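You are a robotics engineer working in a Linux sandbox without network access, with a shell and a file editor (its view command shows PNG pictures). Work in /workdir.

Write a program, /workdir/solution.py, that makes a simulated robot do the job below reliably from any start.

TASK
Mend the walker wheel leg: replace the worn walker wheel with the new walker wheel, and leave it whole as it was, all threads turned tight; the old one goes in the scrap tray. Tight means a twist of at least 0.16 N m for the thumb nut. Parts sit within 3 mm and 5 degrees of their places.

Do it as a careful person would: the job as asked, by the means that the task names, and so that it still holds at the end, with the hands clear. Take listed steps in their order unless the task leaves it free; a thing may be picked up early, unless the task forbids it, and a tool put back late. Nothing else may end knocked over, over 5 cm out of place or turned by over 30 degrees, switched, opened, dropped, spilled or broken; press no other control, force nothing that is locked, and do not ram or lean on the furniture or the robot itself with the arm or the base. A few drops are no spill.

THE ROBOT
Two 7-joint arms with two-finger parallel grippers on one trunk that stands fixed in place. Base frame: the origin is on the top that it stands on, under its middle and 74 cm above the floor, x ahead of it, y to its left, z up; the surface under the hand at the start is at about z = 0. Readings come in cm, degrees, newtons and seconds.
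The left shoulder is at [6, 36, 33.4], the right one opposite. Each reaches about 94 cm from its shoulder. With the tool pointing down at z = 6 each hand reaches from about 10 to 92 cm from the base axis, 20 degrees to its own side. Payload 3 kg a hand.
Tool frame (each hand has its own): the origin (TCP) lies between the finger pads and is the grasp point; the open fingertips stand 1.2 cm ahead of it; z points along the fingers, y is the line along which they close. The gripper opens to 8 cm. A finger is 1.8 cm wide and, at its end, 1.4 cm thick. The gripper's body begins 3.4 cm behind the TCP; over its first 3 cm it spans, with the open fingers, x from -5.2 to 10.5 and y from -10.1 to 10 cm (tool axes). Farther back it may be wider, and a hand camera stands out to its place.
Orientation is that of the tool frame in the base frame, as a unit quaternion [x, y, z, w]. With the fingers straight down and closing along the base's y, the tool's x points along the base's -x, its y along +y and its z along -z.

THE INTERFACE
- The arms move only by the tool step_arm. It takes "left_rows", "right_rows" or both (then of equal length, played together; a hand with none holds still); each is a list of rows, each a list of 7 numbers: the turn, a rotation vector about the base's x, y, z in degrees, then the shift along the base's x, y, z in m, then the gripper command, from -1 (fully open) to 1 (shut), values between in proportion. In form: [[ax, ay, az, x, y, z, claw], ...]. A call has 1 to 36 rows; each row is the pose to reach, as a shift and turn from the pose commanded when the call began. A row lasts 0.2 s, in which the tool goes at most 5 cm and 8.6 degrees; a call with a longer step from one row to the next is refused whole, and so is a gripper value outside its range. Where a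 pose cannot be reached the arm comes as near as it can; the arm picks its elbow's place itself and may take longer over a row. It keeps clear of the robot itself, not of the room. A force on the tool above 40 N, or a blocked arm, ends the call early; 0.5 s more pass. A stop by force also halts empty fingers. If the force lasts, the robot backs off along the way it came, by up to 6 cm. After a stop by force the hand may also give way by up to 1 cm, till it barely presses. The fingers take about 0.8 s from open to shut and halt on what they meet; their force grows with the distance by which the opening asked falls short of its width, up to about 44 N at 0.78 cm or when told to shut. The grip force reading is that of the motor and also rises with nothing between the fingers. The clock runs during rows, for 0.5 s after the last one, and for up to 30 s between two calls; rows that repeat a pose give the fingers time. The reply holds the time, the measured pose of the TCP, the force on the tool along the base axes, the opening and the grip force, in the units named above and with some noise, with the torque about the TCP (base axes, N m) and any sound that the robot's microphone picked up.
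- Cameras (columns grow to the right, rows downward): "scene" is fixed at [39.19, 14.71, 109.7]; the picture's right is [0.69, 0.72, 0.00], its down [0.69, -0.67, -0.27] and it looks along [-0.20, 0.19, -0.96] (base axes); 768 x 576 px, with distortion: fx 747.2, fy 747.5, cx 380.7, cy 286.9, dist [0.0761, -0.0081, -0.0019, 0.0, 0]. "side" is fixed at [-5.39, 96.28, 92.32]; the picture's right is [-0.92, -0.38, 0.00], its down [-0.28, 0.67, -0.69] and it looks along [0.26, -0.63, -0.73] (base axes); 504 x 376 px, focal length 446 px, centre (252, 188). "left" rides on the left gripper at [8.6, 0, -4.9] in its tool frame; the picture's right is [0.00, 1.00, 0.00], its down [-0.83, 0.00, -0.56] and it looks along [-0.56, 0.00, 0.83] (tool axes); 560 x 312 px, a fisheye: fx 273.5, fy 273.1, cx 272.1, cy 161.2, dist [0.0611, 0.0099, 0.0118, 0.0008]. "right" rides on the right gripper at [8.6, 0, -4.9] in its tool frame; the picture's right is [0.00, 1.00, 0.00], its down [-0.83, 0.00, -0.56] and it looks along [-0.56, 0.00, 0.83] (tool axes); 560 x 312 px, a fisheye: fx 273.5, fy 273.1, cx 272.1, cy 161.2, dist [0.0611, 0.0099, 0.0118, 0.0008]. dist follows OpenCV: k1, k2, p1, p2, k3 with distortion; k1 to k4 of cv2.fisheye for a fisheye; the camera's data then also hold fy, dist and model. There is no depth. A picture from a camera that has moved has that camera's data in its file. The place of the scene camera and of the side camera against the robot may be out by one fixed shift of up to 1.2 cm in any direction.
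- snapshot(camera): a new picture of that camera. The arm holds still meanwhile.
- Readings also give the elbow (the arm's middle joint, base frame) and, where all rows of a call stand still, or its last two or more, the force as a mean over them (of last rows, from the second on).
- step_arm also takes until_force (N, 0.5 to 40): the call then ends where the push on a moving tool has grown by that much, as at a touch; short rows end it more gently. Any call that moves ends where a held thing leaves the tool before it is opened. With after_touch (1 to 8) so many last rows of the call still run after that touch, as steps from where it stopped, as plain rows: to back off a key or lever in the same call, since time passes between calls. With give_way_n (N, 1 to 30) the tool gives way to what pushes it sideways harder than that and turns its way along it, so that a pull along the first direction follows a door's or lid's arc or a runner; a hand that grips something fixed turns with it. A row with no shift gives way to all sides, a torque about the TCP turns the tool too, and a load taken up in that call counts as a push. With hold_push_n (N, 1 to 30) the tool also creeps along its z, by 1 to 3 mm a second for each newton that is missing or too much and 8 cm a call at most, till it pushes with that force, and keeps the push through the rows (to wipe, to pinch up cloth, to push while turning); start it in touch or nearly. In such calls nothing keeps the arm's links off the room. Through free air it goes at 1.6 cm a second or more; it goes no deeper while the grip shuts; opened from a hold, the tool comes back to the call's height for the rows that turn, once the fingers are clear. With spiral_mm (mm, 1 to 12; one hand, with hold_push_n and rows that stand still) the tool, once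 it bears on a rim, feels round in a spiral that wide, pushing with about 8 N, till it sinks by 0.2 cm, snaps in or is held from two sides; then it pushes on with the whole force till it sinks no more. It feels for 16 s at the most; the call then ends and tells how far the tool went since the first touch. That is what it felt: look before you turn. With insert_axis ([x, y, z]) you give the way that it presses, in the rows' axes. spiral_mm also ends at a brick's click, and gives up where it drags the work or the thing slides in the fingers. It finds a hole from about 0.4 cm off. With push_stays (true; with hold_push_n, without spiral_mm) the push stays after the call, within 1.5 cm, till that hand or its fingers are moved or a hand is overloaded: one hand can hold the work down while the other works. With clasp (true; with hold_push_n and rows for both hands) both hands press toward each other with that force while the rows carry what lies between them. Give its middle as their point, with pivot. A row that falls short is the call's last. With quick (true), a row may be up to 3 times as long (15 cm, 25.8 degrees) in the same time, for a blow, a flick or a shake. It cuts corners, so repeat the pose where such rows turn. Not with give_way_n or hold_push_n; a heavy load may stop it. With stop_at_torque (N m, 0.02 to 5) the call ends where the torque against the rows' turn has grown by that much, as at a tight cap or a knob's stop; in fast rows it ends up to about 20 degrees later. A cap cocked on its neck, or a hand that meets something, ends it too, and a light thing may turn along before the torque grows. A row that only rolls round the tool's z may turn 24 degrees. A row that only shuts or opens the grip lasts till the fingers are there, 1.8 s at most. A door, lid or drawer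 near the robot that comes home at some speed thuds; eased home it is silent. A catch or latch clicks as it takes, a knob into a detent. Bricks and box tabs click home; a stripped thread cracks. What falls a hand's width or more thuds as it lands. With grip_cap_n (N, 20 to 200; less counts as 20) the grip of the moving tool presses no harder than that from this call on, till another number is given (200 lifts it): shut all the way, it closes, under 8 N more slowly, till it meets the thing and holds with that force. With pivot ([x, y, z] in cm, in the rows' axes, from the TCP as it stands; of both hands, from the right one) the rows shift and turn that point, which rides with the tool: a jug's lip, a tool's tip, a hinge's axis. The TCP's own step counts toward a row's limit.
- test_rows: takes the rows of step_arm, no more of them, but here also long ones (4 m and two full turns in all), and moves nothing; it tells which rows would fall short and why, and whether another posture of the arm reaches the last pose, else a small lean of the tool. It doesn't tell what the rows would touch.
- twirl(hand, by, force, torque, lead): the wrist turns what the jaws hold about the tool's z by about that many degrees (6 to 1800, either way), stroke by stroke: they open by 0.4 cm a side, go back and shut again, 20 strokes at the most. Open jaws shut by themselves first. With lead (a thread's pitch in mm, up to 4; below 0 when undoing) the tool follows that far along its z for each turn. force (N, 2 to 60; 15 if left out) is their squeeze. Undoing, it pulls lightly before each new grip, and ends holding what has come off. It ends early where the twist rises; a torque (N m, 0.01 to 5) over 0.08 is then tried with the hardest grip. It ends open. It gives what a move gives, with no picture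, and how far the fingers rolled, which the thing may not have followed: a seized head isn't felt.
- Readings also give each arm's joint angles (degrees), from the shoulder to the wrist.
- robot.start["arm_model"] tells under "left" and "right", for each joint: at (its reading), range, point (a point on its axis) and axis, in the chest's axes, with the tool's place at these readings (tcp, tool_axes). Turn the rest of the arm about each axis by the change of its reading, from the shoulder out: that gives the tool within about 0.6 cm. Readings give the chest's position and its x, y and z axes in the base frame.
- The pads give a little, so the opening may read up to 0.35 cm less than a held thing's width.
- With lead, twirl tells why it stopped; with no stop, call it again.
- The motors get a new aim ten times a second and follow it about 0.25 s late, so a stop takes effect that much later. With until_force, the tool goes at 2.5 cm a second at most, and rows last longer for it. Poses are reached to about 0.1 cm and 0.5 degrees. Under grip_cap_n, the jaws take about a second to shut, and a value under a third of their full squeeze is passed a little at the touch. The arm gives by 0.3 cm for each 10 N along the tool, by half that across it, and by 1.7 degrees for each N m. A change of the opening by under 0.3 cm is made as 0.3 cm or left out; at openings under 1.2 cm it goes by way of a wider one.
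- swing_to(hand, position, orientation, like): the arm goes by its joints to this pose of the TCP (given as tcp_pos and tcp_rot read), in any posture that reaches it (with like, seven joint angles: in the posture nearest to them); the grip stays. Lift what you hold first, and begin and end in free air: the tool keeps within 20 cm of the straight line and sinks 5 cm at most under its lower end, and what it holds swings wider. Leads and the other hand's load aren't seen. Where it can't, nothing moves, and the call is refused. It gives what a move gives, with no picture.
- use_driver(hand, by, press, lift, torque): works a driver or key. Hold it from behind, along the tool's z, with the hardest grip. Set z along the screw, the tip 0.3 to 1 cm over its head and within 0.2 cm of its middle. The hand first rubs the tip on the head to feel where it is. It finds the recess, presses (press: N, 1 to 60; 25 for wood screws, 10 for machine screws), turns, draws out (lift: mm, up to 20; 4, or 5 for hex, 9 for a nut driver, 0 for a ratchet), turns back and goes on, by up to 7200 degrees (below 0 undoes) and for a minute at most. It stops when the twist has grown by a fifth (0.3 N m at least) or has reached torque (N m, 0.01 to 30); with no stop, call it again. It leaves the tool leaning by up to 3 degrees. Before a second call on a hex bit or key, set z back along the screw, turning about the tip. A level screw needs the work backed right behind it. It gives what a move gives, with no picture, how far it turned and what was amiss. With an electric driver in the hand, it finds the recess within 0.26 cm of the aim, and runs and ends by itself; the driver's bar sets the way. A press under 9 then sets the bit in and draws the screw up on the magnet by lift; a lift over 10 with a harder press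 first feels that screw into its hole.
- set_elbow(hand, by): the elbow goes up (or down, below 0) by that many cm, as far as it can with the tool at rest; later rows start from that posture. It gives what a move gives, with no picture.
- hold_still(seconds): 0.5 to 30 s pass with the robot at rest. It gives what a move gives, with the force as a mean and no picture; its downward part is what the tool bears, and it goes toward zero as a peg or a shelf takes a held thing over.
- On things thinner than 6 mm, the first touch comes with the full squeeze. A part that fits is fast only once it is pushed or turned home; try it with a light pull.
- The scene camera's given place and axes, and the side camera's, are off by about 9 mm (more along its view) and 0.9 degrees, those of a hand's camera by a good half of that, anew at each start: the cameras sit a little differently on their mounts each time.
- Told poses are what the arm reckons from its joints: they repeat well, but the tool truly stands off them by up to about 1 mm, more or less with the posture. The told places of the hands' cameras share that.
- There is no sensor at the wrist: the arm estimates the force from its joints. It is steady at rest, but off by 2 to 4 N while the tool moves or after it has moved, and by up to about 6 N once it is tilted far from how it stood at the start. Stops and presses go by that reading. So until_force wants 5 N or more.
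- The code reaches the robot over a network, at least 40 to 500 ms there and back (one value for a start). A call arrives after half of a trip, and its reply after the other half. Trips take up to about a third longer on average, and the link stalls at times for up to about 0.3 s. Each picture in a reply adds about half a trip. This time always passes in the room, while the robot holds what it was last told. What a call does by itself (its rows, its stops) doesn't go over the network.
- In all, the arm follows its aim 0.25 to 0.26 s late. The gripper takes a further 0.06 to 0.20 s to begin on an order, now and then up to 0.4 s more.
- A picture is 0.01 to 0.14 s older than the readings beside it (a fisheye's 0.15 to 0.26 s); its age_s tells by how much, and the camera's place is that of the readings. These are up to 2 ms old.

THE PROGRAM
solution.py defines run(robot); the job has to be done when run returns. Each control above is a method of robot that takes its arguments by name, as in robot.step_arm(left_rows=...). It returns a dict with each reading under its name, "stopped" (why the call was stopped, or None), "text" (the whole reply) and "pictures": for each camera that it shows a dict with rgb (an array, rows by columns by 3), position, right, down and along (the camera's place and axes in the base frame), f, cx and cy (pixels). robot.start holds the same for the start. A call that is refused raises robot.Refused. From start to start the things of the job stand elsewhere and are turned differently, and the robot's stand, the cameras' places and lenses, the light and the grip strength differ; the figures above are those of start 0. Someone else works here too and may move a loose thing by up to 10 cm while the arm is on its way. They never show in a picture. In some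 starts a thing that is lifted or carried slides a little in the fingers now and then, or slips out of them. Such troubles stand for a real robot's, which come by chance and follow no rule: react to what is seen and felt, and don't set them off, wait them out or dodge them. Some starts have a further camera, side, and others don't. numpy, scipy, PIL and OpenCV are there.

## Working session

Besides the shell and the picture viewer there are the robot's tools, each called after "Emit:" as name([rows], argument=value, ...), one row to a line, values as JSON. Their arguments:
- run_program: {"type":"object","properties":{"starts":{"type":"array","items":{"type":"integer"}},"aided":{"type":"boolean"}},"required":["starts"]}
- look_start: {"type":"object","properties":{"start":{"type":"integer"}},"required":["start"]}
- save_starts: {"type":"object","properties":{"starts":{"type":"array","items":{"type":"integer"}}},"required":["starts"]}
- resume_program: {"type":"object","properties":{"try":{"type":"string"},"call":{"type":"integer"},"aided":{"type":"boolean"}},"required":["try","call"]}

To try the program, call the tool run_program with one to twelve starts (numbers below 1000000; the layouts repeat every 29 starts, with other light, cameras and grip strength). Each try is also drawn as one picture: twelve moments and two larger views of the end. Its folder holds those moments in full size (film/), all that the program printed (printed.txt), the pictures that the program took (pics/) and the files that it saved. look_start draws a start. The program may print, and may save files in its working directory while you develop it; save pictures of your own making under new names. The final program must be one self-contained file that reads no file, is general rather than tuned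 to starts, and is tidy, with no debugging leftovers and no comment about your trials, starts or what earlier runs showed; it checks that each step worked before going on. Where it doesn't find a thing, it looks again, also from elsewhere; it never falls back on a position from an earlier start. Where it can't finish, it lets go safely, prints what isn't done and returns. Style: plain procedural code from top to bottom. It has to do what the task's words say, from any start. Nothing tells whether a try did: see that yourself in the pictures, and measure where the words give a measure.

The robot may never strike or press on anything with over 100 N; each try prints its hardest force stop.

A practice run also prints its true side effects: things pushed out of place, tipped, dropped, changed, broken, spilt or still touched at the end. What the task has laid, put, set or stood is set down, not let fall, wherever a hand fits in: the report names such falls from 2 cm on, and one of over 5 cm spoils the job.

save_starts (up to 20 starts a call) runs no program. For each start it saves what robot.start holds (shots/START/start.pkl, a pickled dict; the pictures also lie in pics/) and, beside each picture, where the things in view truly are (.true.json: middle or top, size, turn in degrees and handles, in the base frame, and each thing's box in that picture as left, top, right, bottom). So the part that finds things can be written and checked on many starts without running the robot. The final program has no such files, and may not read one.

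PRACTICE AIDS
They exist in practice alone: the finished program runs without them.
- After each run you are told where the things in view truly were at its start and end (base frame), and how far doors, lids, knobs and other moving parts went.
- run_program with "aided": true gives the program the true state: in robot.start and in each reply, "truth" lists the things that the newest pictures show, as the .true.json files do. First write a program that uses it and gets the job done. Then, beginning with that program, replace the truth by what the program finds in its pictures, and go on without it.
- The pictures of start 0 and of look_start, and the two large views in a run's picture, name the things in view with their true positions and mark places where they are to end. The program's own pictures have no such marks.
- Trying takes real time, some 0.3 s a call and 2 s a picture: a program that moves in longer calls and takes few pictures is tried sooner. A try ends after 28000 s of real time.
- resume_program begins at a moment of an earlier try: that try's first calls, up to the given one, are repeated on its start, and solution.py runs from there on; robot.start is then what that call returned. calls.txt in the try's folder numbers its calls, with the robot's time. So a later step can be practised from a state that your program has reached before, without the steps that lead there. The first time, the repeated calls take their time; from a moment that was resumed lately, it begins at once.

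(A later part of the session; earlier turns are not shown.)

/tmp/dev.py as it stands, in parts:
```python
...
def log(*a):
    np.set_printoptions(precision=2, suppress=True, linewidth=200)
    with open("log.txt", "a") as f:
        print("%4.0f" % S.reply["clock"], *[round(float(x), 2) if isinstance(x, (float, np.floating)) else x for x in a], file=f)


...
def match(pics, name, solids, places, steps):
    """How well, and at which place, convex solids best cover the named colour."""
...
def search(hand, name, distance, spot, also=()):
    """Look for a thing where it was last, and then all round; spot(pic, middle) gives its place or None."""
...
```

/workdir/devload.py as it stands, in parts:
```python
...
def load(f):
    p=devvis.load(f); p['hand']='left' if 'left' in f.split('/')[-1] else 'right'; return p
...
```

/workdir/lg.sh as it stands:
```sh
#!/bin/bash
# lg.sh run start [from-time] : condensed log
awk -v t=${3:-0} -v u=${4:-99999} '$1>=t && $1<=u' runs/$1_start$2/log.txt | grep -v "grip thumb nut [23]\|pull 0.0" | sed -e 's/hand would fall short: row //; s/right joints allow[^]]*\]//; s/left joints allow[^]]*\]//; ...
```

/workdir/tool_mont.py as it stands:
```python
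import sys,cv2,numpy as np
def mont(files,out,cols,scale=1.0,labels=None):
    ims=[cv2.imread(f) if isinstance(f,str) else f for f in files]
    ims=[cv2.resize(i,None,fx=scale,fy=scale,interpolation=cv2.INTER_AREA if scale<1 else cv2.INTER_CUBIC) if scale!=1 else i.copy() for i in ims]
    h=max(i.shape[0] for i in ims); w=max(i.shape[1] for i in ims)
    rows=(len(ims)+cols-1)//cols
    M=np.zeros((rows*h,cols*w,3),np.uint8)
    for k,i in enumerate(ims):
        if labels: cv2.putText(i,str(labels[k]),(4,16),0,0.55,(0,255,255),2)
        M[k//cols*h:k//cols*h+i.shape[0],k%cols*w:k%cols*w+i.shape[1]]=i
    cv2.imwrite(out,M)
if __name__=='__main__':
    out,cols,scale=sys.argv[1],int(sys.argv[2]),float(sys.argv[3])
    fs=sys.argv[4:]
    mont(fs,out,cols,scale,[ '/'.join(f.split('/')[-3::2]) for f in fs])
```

View /workdir/m.png

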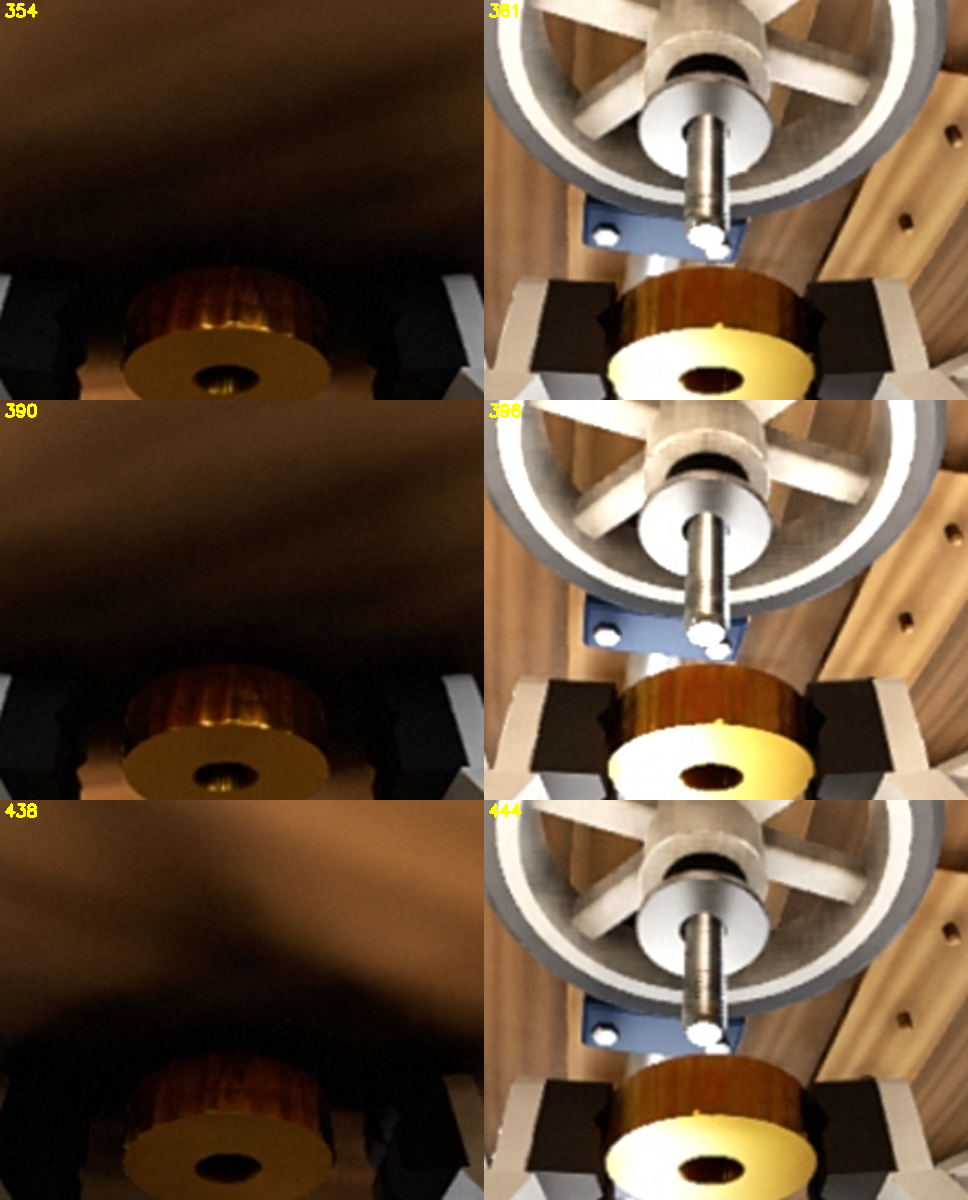

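```bash
cd /workdir && python3 - <<'EOF'
import glob,re,numpy as np
n=0
for f in sorted(glob.glob('runs/03[2-8]*/log.txt')):
    L=open(f).read().split('\n')
    name=None
    for i,l in enumerate(L):
        m=re.match(r' *\d+ ref (.*?) \d',l)
        if m: name=m.group(1)
        if re.match(r' *\d+ held \[',l):
            v=np.array(re.findall(r'-?\d+\.\d*',l[l.index('['):]),float); n+=1
            if np.hypot(*v[:2])>2.2 or v[-1]<0.35: print(f,name,l, '|', L[i+1][:60])
print(n)
EOF
grep -h "TROUBLE\|STOP" runs/03[2-58]*/log.txt | grep -v "heard: snap\|heard: pop" | cut -c1-200 | head -40
```

```text
runs/032_start117/log.txt spacer  418 held [2.07 1.26 0.  ] 0.87 |  432 parked spacer [ 37.91 -18.01   1.51] [14.7   0.08] 7 0
runs/032_start117/log.txt axle cap  818 held [-2.02  1.07  0.  ] 0.57 |  831 parked axle cap [39.85 -9.93  1.42] [142.44   0.29] 7 0
runs/032_start129/log.txt thumb nut  397 held [2.2  0.67 0.  ] 0.5 |  410 parked thumb nut [ 7.89 14.03  1.36] [102.75   0.16] 7 
runs/032_start132/log.txt spacer  423 held [2.4  0.28 0.  ] 0.69 |  436 parked spacer [21.99 -7.01  1.5 ] [31.43  0.08] 5.5 0
runs/032_start132/log.txt spacer  576 held [2.14 0.52 0.  ] 0.81 |  582 helix [-0.11  0.12 -3.6 ] [ 0.2  1.  -0.5]
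runs/032_start132/log.txt axle cap  841 held [-2.4   0.35  0.  ] 0.46 |  854 parked axle cap [ 54.01 -12.93   1.42] [85.87 -0.01] 7 
runs/032_start132/log.txt axle cap  906 held [-2.79  0.3   0.  ] 0.48 |  919 parked axle cap [ 54.03 -12.9    1.42] [85.7  -0.16] 7 
runs/032_start132/log.txt axle cap  973 held [-2.71  0.1   0.  ] 0.47 |  980 helix [ 0.09 -0.29 -3.9 ] [ 0.1 -0.5  0.2]
runs/032_start23/log.txt axle cap  797 held [-2.67 -0.03  0.  ] 0.45 |  811 parked axle cap [ 47.99 -21.04   1.38] [154.71  -0.14] 
runs/035_start134/log.txt spacer  325 held [2.75 0.21 0.  ] 0.64 |  334 helix [ 0.49 -0.27 -3.4 ] [-0.2  1.9  0.8]
runs/035_start135/log.txt washer  408 held [-3.57 -0.27  0.  ] 0.42 |  423 parked washer [20.13 -8.03  1.57] [48.52  0.1 ] 5.5 0
runs/035_start136/log.txt spacer  337 held [2.26 1.26 0.  ] 0.68 |  346 helix [ 0.16 -0.14 -3.8 ] [-1.   0.  -0.1]
runs/035_start138/log.txt washer  478 held [-3.83  0.11  0.  ] 0.47 |  492 parked washer [20.96 -2.05  1.31] [6.15 0.  ] 7 0
runs/035_start144/log.txt washer  399 held [-2.15 -0.73  0.  ] 0.75 |  407 helix [ 0.03  0.05 -3.4 ] [ 1.2 -1.9 -0.4]
runs/035_start150/log.txt thumb nut  451 held [2.52 0.5  0.  ] 0.64 |  456 helix [-0.27  0.14 -3.6 ] [ 1.7 -2.7  3.7]
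runs/036_start137/log.txt washer  468 held [-1.95  1.3   0.  ] 0.74 |  479 helix [-0.36 -0.07 -2.4 ] [0.  3.  1.1]
runs/036_start138/log.txt washer  774 held [-2.46 -0.37  0.  ] 0.6 |  782 helix [-0.26  0.32 -3.9 ] [0.9 1.1 0.7]
runs/036_start138/log.txt axle cap 1113 held [-3.46 -0.7   0.  ] 0.55 | 1128 STOP stopped in row 1 (right hand): the force on the to
runs/036_start138/log.txt axle cap 1182 held [-3.87 -0.56  0.  ] 0.52 | 1197 parked axle cap [ 9.04 13.98  1.38] [101.77  -0.02] 7 0
runs/036_start138/log.txt axle cap 1246 held [-3.89 -0.67  0.  ] 0.42 | 1253 helix [ 0.49  0.35 -3.7 ] [1.1 2.5 1. ]
runs/038_start154/log.txt thumb nut  533 held [3.62 1.23 0.  ] 0.61 |  550 parked thumb nut [ 56.83 -19.01   1.3 ] [-26.5   0. ] 7
runs/038_start154/log.txt thumb nut  612 held [3.16 1.28 0.  ] 0.56 |  630 parked thumb nut [ 56.84 -18.96   1.34] [-26.5   0. ] 7
runs/038_start159/log.txt spacer  390 held [2.22 1.01 0.  ] 0.84 |  396 helix [ 0.34 -0.08 -3.1 ] [-1.5 -2.2  0.5]
140
  72 STOP stopped in row 7 (right hand): the force on the tool passed its limit at 40 N (the readings are from after the stop); the commanded pose is now the measured one ["right joints allow a turn a
  72 TROUBLE the right arm was stopped on its way
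 350 STOP stopped in row 4 (right hand): the held thing left the tool; the commanded pose is now the measured one ["right joints allow a turn about the tool's z of: [90.0, -310.0]"] [15.95 14.03  7.15
   1 STOP stopped in row 2 (left hand): the force on the tool passed its limit at 40 N (the readings are from after the stop); the commanded pose is now the measured one ["left joints allow a turn abo
   2 STOP stopped in row 2 (left hand): the force on the tool passed its limit at 40 N (the readings are from after the stop); the commanded pose is now the measured one ["left joints allow a turn abo
 783 TROUBLE the thumb nut does not come tight
 471 STOP stopped in row 10 (right hand): the force on the tool passed its limit at 40 N (the readings are from after the stop); the commanded pose is now the measured one ["right joints allow a turn 
 478 STOP stopped in row 3 (right hand): the held thing left the tool; the commanded pose is now the measured one ["right joints allow a turn about the tool's z of: [110.0, -220.0]", 'stops so far: 1,
 306 STOP out of reach ['left hand out of reach, approached as far as the arm can: row 4 (row 4: the arm would meet the other arm; short by 3.8 cm and 0.0 degrees)', "left joints allow a turn about th
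 439 STOP stopped in row 5 (right hand): the held thing left the tool; the commanded pose is now the measured one ["right joints allow a turn about the tool's z of: [140.0, -190.0]"] [27.53  3.41 13.1
 474 STOP stopped in row 5 (right hand): the held thing left the tool; the commanded pose is now the measured one ["right joints allow a turn about the tool's z of: [180.0, -160.0]"] [14.25  6.91  7.6
 410 STOP stopped in row 4 (right hand): the held thing left the tool; the commanded pose is now the measured one ["right joints allow a turn about the tool's z of: [20.0, -340.0]"] [11.76  9.82  7.2 
 219 STOP stopped in row 8 (right hand): the force on the tool passed its limit at 40 N (the readings are from after the stop); the commanded pose is now the measured one ["right joints allow a turn a
 746 TROUBLE the thumb nut does not come tight
 990 TROUBLE the thumb nut does not come tight
 208 STOP stopped in row 12 (right hand): the held thing left the tool; the commanded pose is now the measured one ["right joints allow a turn about the tool's z of: [150.0, -260.0]", 'heard: thud'] [
 234 STOP out of reach ['right hand out of reach, approached as far as the arm can: row 5 (row 5: joint 1, 6 at its end (1 is at the shoulder); short by 1.6 cm and 0.0 degrees)', "right joints allow a
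 490 STOP out of reach ['right hand out of reach, approached as far as the arm can: row 3 (row 3: joint 5, 6 at its end (1 is at the shoulder); short by 0.7 cm and 0.0 degrees)', "right joints allow a
 525 STOP stopped in row 9 (right hand): the force on the tool passed its limit at 40 N (the readings are from after the stop); the commanded pose is now the measured one ["right joints allow a turn a
 205 STOP stopped in row 9 (right hand): the force on the tool passed its limit at 40 N (the readings are from after the stop); the commanded pose is now the measured one ["right joints allow a turn a
 192 STOP stopped in row 9 (right hand): the held thing left the tool; the commanded pose is now the measured one ["right joints allow a turn about the tool's z of: [160.0, -240.0]", 'heard: thud'] [1
 435 STOP stopped in row 5 (right hand): the held thing left the tool; the commanded pose is now the measured one ["right joints allow a turn about the tool's z of: [200.0, -190.0]"] [23.92 -1.95  7.5
 444 STOP stopped in row 4 (right hand): the arm was blocked (arm near the robot's body); the commanded pose is now the measured one ["right joints allow a turn about the tool's z of: [170.0, -150.0]"
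 589 STOP stopped in row 20 (right hand): the held thing left the tool; the commanded pose is now the measured one ["right joints allow a turn about the tool's z of: [150.0, -210.0]", 'heard: thud'] [
 254 STOP out of reach ['right hand out of reach, approached as far as the arm can: row 4 (row 4: the arm would meet the other arm; short by 2.3 cm and 0.0 degrees)', "right joints allow a turn about 
 697 STOP stopped in row 4 (right hand): the held thing left the tool; the commanded pose is now the measured one ["right joints allow a turn about the tool's z of: [80.0, -250.0]"] [22.69  1.79 16.16
 366 STOP stopped in row 1 (right hand): the force on the tool passed its limit at 40 N (the readings are from after the stop); the commanded pose is now the measured one ["right joints allow a turn a
```

```bash
cd /workdir && for f in runs/03[2-8]*/log.txt; do grep -B2 "limit at 40\|was blocked\|other arm" $f | grep -v TEST | sed -e 's/(the readings are from after the stop); the commanded pose is now the measured one//; s/"[a-z]* joints allow[^]]*\]"//; s/  */ /g' | cut -c1-230 | sed "s|^|${f:5:12} |"; done
```

```text
032_start126  50 STOP None [, 'heard: pop'] [36.04 3.96 16.55] 1.73
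032_start126  68 parked axle cap [14.12 5.92 1.42] [244.11 -0.06] 7 0
032_start126  72 STOP stopped in row 7 (right hand): the force on the tool passed its limit at 40 N [, 'stops so far: 1, the hardest at 40 N'] [32.26 4.95 15.52] 4.11
032_start128  1 STOP stopped in row 2 (left hand): the force on the tool passed its limit at 40 N [, 'stops so far: 1, the hardest at 40 N'] [63.52 20.48 38.11] 8.0
032_start128  2 STOP stopped in row 2 (left hand): the force on the tool passed its limit at 40 N [, 'stops so far: 2, the hardest at 40 N'] [63.2 20.57 38.04] 8.0
032_start132  462 part spacer 0.92 [21.95 -6.95 0.7 ]
032_start132  462 fit spacer [21.99 -6.97 0. 0. 0. ] 0.93 0.05 [22.04 -6.96 1.2 46.1 0. ]
032_start132  471 STOP stopped in row 10 (right hand): the force on the tool passed its limit at 40 N [, 'stops so far: 1, the hardest at 40 N'] [22.03 -6.95 1.25] 3.53
032_start23/  303 wheel new wheel 0.17 [ 8. -19.51 2.25]
032_start23/  303 fit new wheel None left [ 18.8 -21.51 12.75 -240.25 34. ] [ 10.8 -21.51 3.75 -240.25 34. ]
032_start23/  306 STOP out of reach ['left hand out of reach, approached as far as the arm can: row 4 (row 4: the arm would meet the other arm; short by 3.8 cm and 0.0 degrees)', ] [ 18.77 -21.49 24.14] 4.99
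032_start33/  190 parked thumb nut [14.1 13.93 1.37] [215.75 -0.11] 7 0
032_start33/  202 grip washer 2.6 [36.12 13.91 12.32]
032_start33/  219 STOP stopped in row 8 (right hand): the force on the tool passed its limit at 40 N [, 'stops so far: 1, the hardest at 40 N'] [14.07 7.91 1.25] 2.6
032_start35/  516 part washer 0.81 [13.59 -5.79 0.12]
032_start35/  516 fit washer [13.53 -5.83 0. 0. 0. ] 0.56 0.05 [ 13.57 -5.8 1.2 120.92 0. ]
032_start35/  525 STOP stopped in row 9 (right hand): the force on the tool passed its limit at 40 N [, 'stops so far: 1, the hardest at 40 N'] [13.55 -5.9 1.25] 4.28
032_start82/  180 parked thumb nut [12.07 10.04 1.34] [232.36 -0.1 ] 7 0
032_start82/  192 grip washer 2.64 [36.08 4.02 12.29]
032_start82/  205 STOP stopped in row 9 (right hand): the force on the tool passed its limit at 40 N [, 'stops so far: 1, the hardest at 40 N'] [44.09 -7.94 1.21] 2.64
035_start135  437 pose washer 0.83 [20.22 -8.09 0.04] [-0.03 0.06 1. ] 4
035_start135  437 search washer [20.13 -8.03 0. ] [20.22 -8.09 -0.09]
035_start135  444 STOP stopped in row 4 (right hand): the arm was blocked (arm near the robot's body); the commanded pose is now the measured one [, 'stops so far: 1'] [18.21 -8.6 7.38] 4.28
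035_start142  233 grip washer 2.64 [35.99 3.91 12.27]
035_start142  251 parked washer [16.06 15.9 1.34] [184.1 0. ] 7 0
035_start142  254 STOP out of reach ['right hand out of reach, approached as far as the arm can: row 4 (row 4: the arm would meet the other arm; short by 2.3 cm and 0.0 degrees)', ] [16.01 15.89 18.87] 4.33
035_start143  354 fit washer [ 33.85 -10. 0. 0. 0. ] 0.64 0.08 [ 33.92 -10.03 1.2 102.93 0. ]
035_start143  365 ref washer 1.25 [-0. -0.08 -0.05] 0.71 [-0. 1.25 1.3 ]
035_start143  366 STOP stopped in row 1 (right hand): the force on the tool passed its limit at 40 N [, 'stops so far: 1, the hardest at 40 N'] [ 33.8 -10.01 1.54] 2.97
036_start137  80 grip thumb nut 3.02 [31.02 9.02 12.86]
036_start137  86 grip thumb nut 3.0 [30.97 9.03 12.9 ]
036_start137  88 STOP stopped in row 2 (right hand): the force on the tool passed its limit at 40 N [, 'stops so far: 1, the hardest at 40 N'] [30.96 9.03 12.93] 2.92
036_start138 1103 grip axle cap 1.72 [ 9.3 14.13 1.39]
036_start138 1113 held [-3.46 -0.7 0. ] 0.55
036_start138 1128 STOP stopped in row 1 (right hand): the force on the tool passed its limit at 40 N [, 'stops so far: 1, the hardest at 40 N'] [ 9.04 13.91 1.3 ] 3.04
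036_start144  196 parked thumb nut [12.03 10.04 1.28] [247.5 0. ] 7 0
036_start144  210 grip washer 2.64 [36.02 4.07 12.26]
036_start144  217 STOP stopped in row 12 (right hand): the force on the tool passed its limit at 40 N [, 'stops so far: 1, the hardest at 40 N'] [48.62 -2.43 16.14] 2.64
```

```bash
cd /workdir && W=220 ./lg.sh 036 144 0 270 | grep -v "TEST" | head -40; grep -n "" runs/036_start144/calls.txt | awk '$2>205 && $2<230' ; ls runs/036_start144/film
```

```text
 17 survey 0.81 [36.25 4.5 8.65] 0.49 [36.25 4.5 90.48] 0.66 [58.05 27.57 79.33]
 34 mount right [-0.45 -0.14 0.37 0.23 -0.19 0.04 36.04 4.02] 0.16 [0.84 0.81 0.79 0.95 0.87]
 34 wheel new wheel 0.23 [40.04 21.02 2.25]
 34 wheel new wheel 0.91 [17.84 -5.78 2.25]
 34 wheel new wheel 0.26 [38.24 19.62 2.25]
 34 tray 0.92 [ 39.44 -14.62 64.75]
 45 grip axle cap 1.72 [35.98 3.99 14.6 ]
 47 STOP None ["", 'heard: pop'] [36.1 3.99 16.62] 1.72
 60 parked axle cap [56.06 -4.01 1.32] [92.6 0. ] 7 0
 181 pull 0.44
 196 parked thumb nut [12.03 10.04 1.28] [247.5 0. ] 7 0
 210 grip washer 2.64 [36.02 4.07 12.26]
 217 STOP stopped in row 12 (right hand): the force on the tool passed its limit at 40 N ; ["", 'stops so far: 1, the hardest at 40 N'] [48.62 -2.43 16.14] 2.64
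 228 parked washer [ 56.04 -15.94 1.27] [156.79 0. ] 7 0
 236 swing [ 21.3 -31.9 0.4 142.7 0.4 69. -0.4] None
 248 grip spacer 1.87 [36.06 4.08 11.31]
 267 parked spacer [16.05 14.07 1.48] [18.53 0.09] 7 0
110:110 205.6 s step_arm
111:111 208.3 s step_arm
112:112 209.9 s step_arm
113:113 212.7 s step_arm
114:114 213.6 s test_rows
115:115 216.6 s step_arm
116:116 217.2 s test_rows
117:117 219.4 s step_arm
118:118 224.1 s step_arm
119:119 226.1 s step_arm
120:120 227.7 s step_arm
121:121 229.5 s step_arm
00_0s.png
01_24s.png
02_62s.png
03_87s.png
04_110s.png
05_159s.png
06_204s.png
07_290s.png
08_346s.png
09_429s.png
10_614s.png
11_680s.png
```

```bash
cd /workdir && cat probe_base.py; cat > solution.py <<'EOF'
def run(robot):
    for k in ("right_joint angles", "right_elbow", "right_tcp_pos", "right_tcp_rot", "right_contact_force", "right_wrist_torque", "left_tcp_pos"):
        print(k, robot.start[k])
    print(robot.start["text"][-500:])
    for cam in ("scene", "side", "right"):
        try:
            robot.snapshot(camera=cam)
        except Exception as e:
            print(e)
EOF
```

```text
def true_of(name):
    key={"washer":"axle washer","spacer":"spacer bush"}.get(name,name)
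    for t in S.truth or []:
        if t["name"]==key: return t

def setup94(robot):
    begin(robot); note_robot()
    S.width["right"]=float(reading("right","gripper_width"))
    S.mount["right"]=np.array([0.25,0.36,0.17,0.22,0.31,-0.76]); S.calibrated.add("right")
    S.axle=np.array([35.92,3.93]); note_jig(np.r_[S.axle,89.64]); note_leaflet(np.array([61,27.02,91.34]))
    S.resting["left"]=None
    for n,p in {WORN:[*S.axle,6.4],NEW:[15.72,-10.67,0],"tray":[40.68,-18.03,15],"axle cap":[47.92,-0.03,0],"thumb nut":[53.97,-6.05,0],"washer":[12.01,9.93,0],"spacer":[23.96,-0.1,0]}.items():
        S.place[n]=np.array(p,float); note(n)

def shot(hand):
    r=S.robot.snapshot(camera=hand); S.truth=r.get("truth")
    if isinstance(S.truth,dict): S.truth=S.truth.get("things")
    pic=r["pictures"][hand]
    return dict(pic, hand=hand, position=np.array(pic["position"], float))


look = shot
_keep = keep
def keep(name, pics, guess):
    S.true = true_of(name)
    log("TRUE", S.true and (S.true["centre"], S.true["tilt"]))
    _keep(name, pics, guess)

def overview(hand):
    rise(hand,32)
    S.overview=[look_from(hand,p) for p in SURVEY[:2]]
```

Emit:
resume_program(try="036_start144", call=115)

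```text
start 144: the program ran to its end; ended at 218 s after 3 calls; force stops 1, the hardest at 40 N; side effects: ww washer is still touched; picture: runs/039_start144/film.png
truly, at the start (base frame, cm): new walker wheel middle [17.8, -5.8, 1.7], turned 72.0 degrees; spacer bush middle [36.0, 4.0, 10.5], turned -90.0 degrees; axle washer middle [36.0, 4.0, 11.3], turned -90.0 degrees; thumb nut middle [36.0, 4.0, 12.2], turned -90.0 degrees; axle cap middle [36.0, 4.0, 14.1], turned -90.0 degrees; worn walker wheel middle [36.0, 4.0, 8.1], turned -90.0 degrees; scrap top [39.5, -14.7, 0.4], turned -116.0 degrees; wheel leaflet middle [57.5, 26.0, 13.3], turned -101.0 degrees; scrap tray middle [39.5, -14.7, 1.8], turned -116.0 degrees; peg board middle [23.5, 20.0, 0.9], turned -90.0 degrees; knurled knob middle [41.0, -41.0, 1.0], turned -90.0 degrees
truly, at the end (base frame, cm): new walker wheel middle [17.8, -5.8, 1.7], turned 72.0 degrees; spacer bush middle [36.0, 4.0, 10.5], turned -90.0 degrees; axle washer middle [48.7, -2.5, 15.2], turned -44.0 degrees; thumb nut middle [12.0, 10.0, 0.7], turned -167.0 degrees; axle cap middle [56.1, -4.0, 0.9], turned -96.0 degrees; worn walker wheel middle [36.0, 4.0, 8.1], turned -90.0 degrees; scrap top [39.5, -14.7, 0.4], turned -116.0 degrees; scrap tray middle [39.5, -14.7, 1.8], turned -116.0 degrees; wheel leaflet middle [57.7, 26.0, 13.3], turned -101.0 degrees; peg board middle [23.5, 20.0, 0.9], turned -90.0 degrees; knurled knob middle [41.0, -41.0, 1.0], turned -90.0 degrees
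right_joint angles [-79.8, -29.3, 117.5, 126.7, 37.3, 45.3, -131.2]
right_elbow [9.91, -16.21, 59.1]
right_tcp_pos [48.61, -2.45, 16.12]
right_tcp_rot [0.951, -0.308, 0.002, 0.001]
right_contact_force [0.2, -0.7, -1.3]
right_wrist_torque [-0.04, 0.14, -0.13]
left_tcp_pos [37.17, 57.72, 41.99]
width: 2.64
right_grip_force: 36.1
right_joint angles: [-79.8, -29.3, 117.5, 126.7, 37.3, 45.3, -131.2]
right_elbow: [9.91, -16.21, 59.1]
right joints allow a turn about the tool's z of: [230.0, -90.0]
chest position: [-0.02, 0.01, 33.4]
chest axes: [[1.0, 0.0, 0.0], [0.0, 1.0, 0.0], [0.0, 0.0, 1.0]]
stops so far: 1, the hardest at 40 N
stopped in row 12 (right hand): the force on the tool passed its limit at 40 N (the readings are from after the stop); the commanded pose is now the measured one
```

```bash
cd /workdir && ls runs/039_start144/pics | grep png; python3 tool_mont.py m.png 2 1.0 $(ls runs/039_start144/pics/*.png | tail -3)
```

```text
146_scene.png
147_side.png
148_right.png
```

View /workdir/m.png

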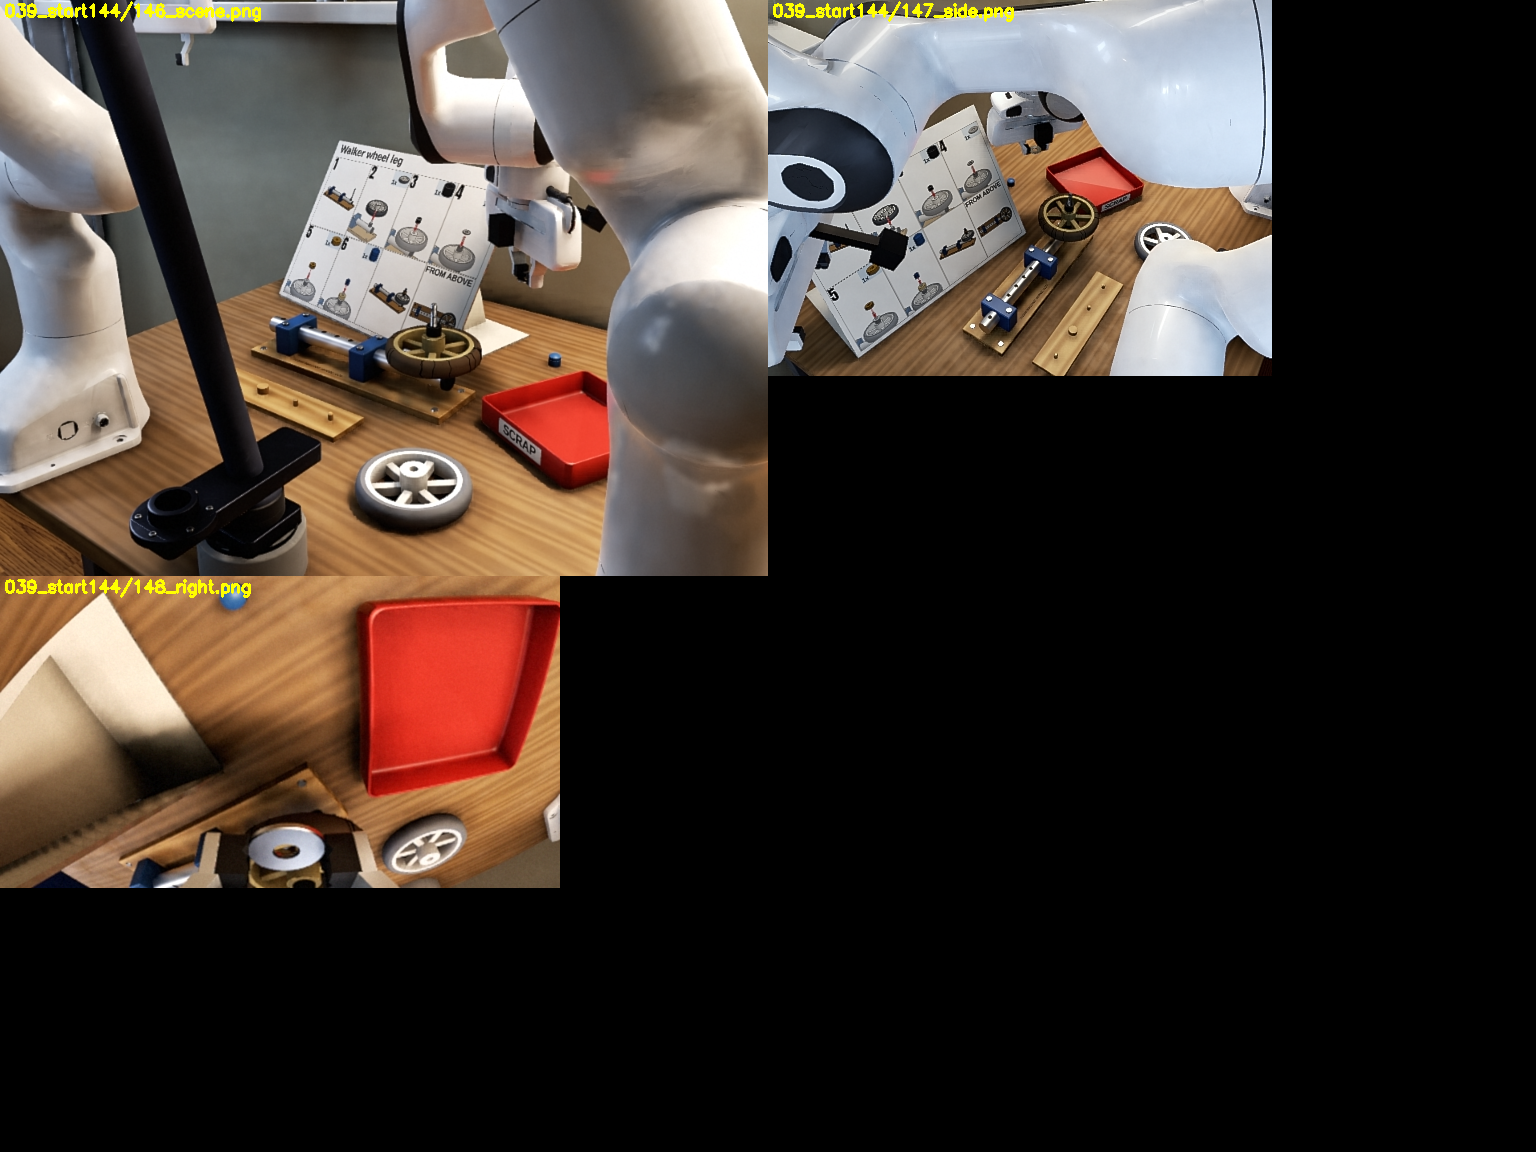

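```bash
cd /workdir && ls shots | tr '\n' ' '; python3 - <<'EOF'
import glob,re,json,numpy as np
truth={}
for d in glob.glob('shots/*'):
    s=int(d.split('/')[1])
    for f in glob.glob(d+'/pics/*.true.json'):
        j=json.load(open(f)); j=j.get('things',j) if isinstance(j,dict) else j
        for t in j:
            if 'leaflet' in t['name']: truth[s%29]=t
print(len(truth)); print(list(truth.values())[0])
E=[]
for f in sorted(glob.glob('runs/03[2568]*/log.txt')):
    s=int(re.search(r'start(\d+)',f).group(1))
    L=[l for l in open(f) if ' survey ' in l]
    if not L or s%29 not in truth: continue
    v=np.array(re.findall(r'-?\d+\.\d*',L[-1][L[-1].rindex('['):]),float)
    t=truth[s%29]; c=np.array(t['centre'][:2]); yaw=[t[k] for k in t if 'yaw' in k or 'turn' in k][0]
    a=np.radians(v[2]); d=v[:2]-c
    E.append([s, d@[np.cos(a),np.sin(a)], d@[-np.sin(a),np.cos(a)], (v[2]-yaw+90)%180-90])
np.set_printoptions(precision=1,suppress=True); E=np.array(E); print(E.T)
EOF
```

```text
0 1 10 11 12 13 14 15 16 17 18 19 2 20 21 22 23 24 25 26 27 28 3 4 5 6 7 8 9 29
{'name': 'wheel leaflet', 'centre': [53.5, 33.1, 13.3], 'size': [42.0, 19.3, 26.5], 'yaw': -93.0, 'tilt': 0, 'foot_top_z': [0.0, 26.5], 'box': [62, 79, 380, 280]}
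[[117.  124.  126.  127.  128.  129.  132.   23.   24.   33.   35.   82.
  128.  134.  135.  136.  137.  138.  141.  142.  143.  144.  147.  150.
  128.  134.  135.  136.  137.  138.  141.  144.  154.  159. ]
 [ -0.6  -0.5  -0.   -0.2   0.6  -0.1   0.2  -0.7  -0.2   0.9   0.2   0.8
    0.6   0.   -0.4  -0.2   0.4   0.4  -0.2  -0.5   0.2   1.4  -0.1   0.5
    0.6   0.1  -0.5  -0.2   0.2   0.1  -0.2   1.6   0.2   0.5]
 [ -0.2   0.6  -0.5  -0.1  -0.9   0.   -0.1  -0.6  -0.2  -0.1  -0.6  -0.5
   -1.   -0.6  -0.4   0.1   0.3   0.6   0.1  -0.3   0.   -0.3   0.7  -0.4
   -1.   -0.6  -0.4   0.1   0.2   0.6   0.   -0.2   0.2  -1. ]
 [  0.5   1.2   0.3   0.4   0.9   2.    0.4   0.1   0.8   1.4   1.3   1.7
    1.4   0.6   1.5   0.2  -0.    5.4   1.    0.3   1.    0.4  -0.8   1.1
    1.2   1.    2.1   0.    0.4   4.4   0.7   0.3   1.7   0.5]]
```

```bash
cd /workdir && for s in 128 134 135 136 137 138 141 144; do echo "== $s"; grep CHAOS runs/036_start$s/log.txt | cut -c1-200; done; ls runs/036_start128/pics | grep png | tr '\n' ' ' | cut -c1-600
```

```text
== 128
 285 CHAOS worn wheel [ 39.67  -5.39  22.65 -51.87  34.  ] [([41.2, -3.9, 1.8], 178)]
== 134
 250 CHAOS worn wheel [45.06 -5.03 15.15 80.43 34.  ] [([45.2, -8.0, 2.1], 0)]
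 276 CHAOS new wheel [36.37  2.23 19.55 52.87 34.  ] [([32.8, -6.1, 2.8], 160)]
== 135
 284 CHAOS worn wheel [37.72 -9.62 22.65 99.89 34.  ] [([39.0, -28.6, 2.7], 161)]
 519 CHAOS new wheel [ 33.83  -8.92  22.95 -19.4   34.  ] [([38.6, -8.4, 6.0], 33)]
== 136
 272 CHAOS worn wheel [35.9   3.98 19.15 98.18 34.  ] [([36.0, 4.0, 8.1], 0)]
 330 CHAOS new wheel [35.13  0.82 22.95 68.18 34.  ] [([29.8, -22.5, 1.8], 177)]
== 137
 331 CHAOS worn wheel [36.95 -7.79 20.15 86.15 34.  ] [([36.5, -16.7, 2.1], 0)]
 360 CHAOS new wheel [17.02  2.24  9.75 59.01 34.  ] [([16.7, 1.9, 1.7], 0)]
== 138
 338 CHAOS worn wheel [36.14  9.57 22.65 98.4  34.  ] [([56.0, 4.3, 1.7], 180)]
 503 CHAOS new wheel [20.61 11.15 17.85 60.9  34.  ] [([21.5, 11.7, 2.4], 6)]
== 141
 324 CHAOS worn wheel [35.94 14.04 22.65 84.1  34.  ] [([31.2, -3.1, 2.8], 160)]
== 144
 295 CHAOS worn wheel [37.8  -2.75 22.65 78.08 34.  ] [([37.6, -13.0, 3.7], 15)]
 328 CHAOS new wheel [36.04  4.02 19.45 68.08 34.  ] [([36.0, 4.1, 8.1], 0)]
000_left.png 000_right.png 000_scene.png 000_side.png 008_right.png 011_right.png 013_right.png 017_right.png 020_right.png 024_right.png 027_right.png 031_right.png 175_right.png 180_right.png 191_scene.png 197_right.png 200_right.png 209_left.png 212_left.png 215_left.png 219_left.png 222_left.png 226_left.png 243_right.png 253_left.png 269_right.png 279_left.png 295_right.png 305_left.png 322_right.png 331_left.png 347_right.png 357_left.png 373_right.png 382_left.png 400_right.png 410_left.png 426_right.png 435_left.png 451_right.png 460_left.png 476_right.png 485_left.png 504_right.png 51
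```

```bash
cd /workdir && d=runs/036_start128/pics; python3 tool_mont.py m.png 2 1.3 $d/027_right.png $d/197_right.png $d/200_right.png $d/212_left.png $d/215_left.png $d/253_left.png
```

```text
(no output)
```

View /workdir/m.png

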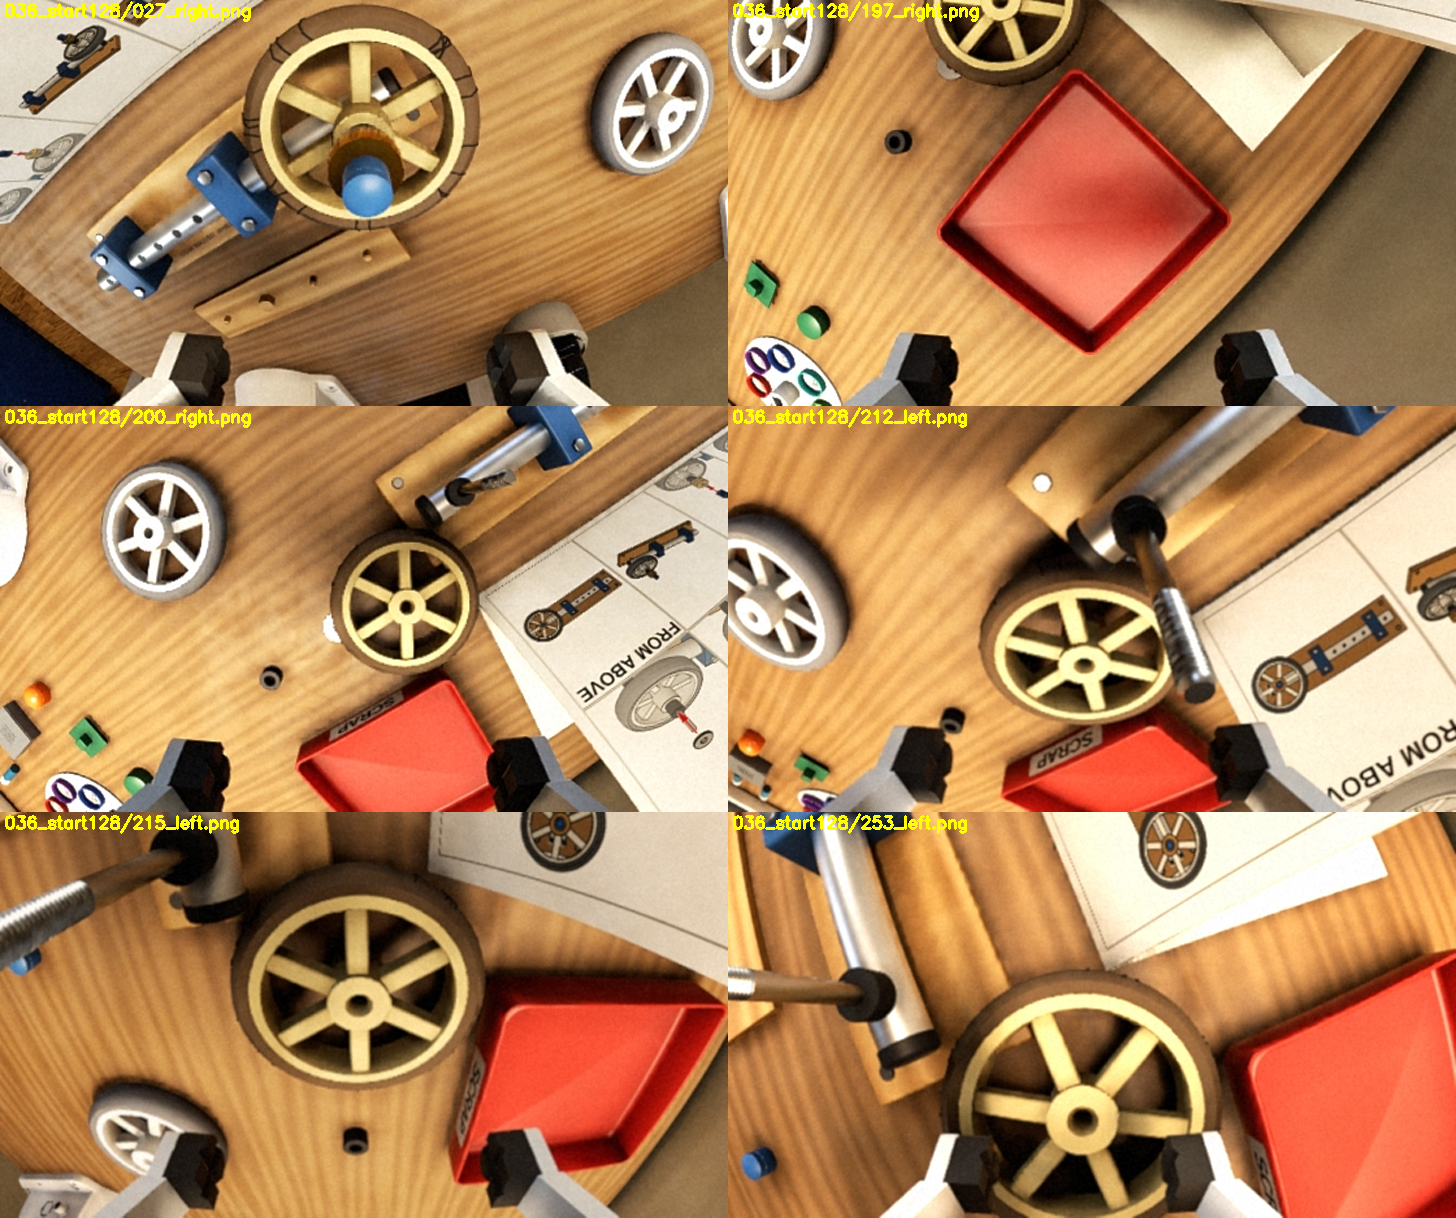

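```bash
cd /workdir && cat ed.py && grep -n "gaps(\|hand_gap(\|room(" p*.py | grep -v probe
```

```text
def sub(f,a,b,n=1):
    s=open(f).read(); assert s.count(a)>=1,(f,a); assert n!=1 or s.count(a)==1,(f,a,s.count(a)); open(f,'w').write(s.replace(a,b))
def fn(f,name,new):
    """replace top-level function name by new text ('' deletes)"""
    import re
    s=open(f).read()
    m=re.search(r'^def %s\(.*?(?=^def |^# -----|^class |\Z)'%name,s,re.S|re.M); assert m,name
    last=m.end()==len(s)
    open(f,'w').write(s[:m.start()]+(new.strip('\n')+('\n' if last else '\n\n\n') if new else '')+s[m.end():])
p5_plan.py:14:def gaps(balls, skip=()):
p5_plan.py:62:def hand_gap(poses, skip, width):
p5_plan.py:63:    return gaps(np.vstack([hand_balls(pose, width) for pose in poses]), skip).min()
p5_plan.py:66:def room(hand, poses, skip=(), width=5.0):
p5_plan.py:68:    gap, margin = hand_gap(poses, skip, width), np.inf
p5_plan.py:72:        gap, margin = min(gap, gaps(forearm, [*skip, "robot"]).min()), min(margin, spare)
p5_plan.py:85:    if hand_gap(poses, skip, width) < LEAST_GAP or between and hand_gap(between, skip, width) < LEAST_GAP:
p5_plan.py:87:    gap, margin = room(hand, poses, skip, width)
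p5_plan.py:121:    gap, margin = room(hand, [S.pose[hand], goal], (), width)
p5_plan.py:124:        gap = hand_gap(path, (), width)
p5_plan.py:126:            gap, margin = room(hand, path, (), width)
p5_plan.py:132:        gap, margin = room(hand, path, (), width)
p6_job.py:78:    for middle in [last, last, *also, *around[gaps(np.c_[around, np.zeros(len(around))], others) > 0]]:
p6_job.py:232:    space = gaps(np.c_[spots, np.full(len(spots), radius)])
p6_job.py:336:            if hand_gap(poses[1:], (), width) > LEAST_GAP:
p6_job.py:614:            gap, margin = room(hand, options[0], skip)
```

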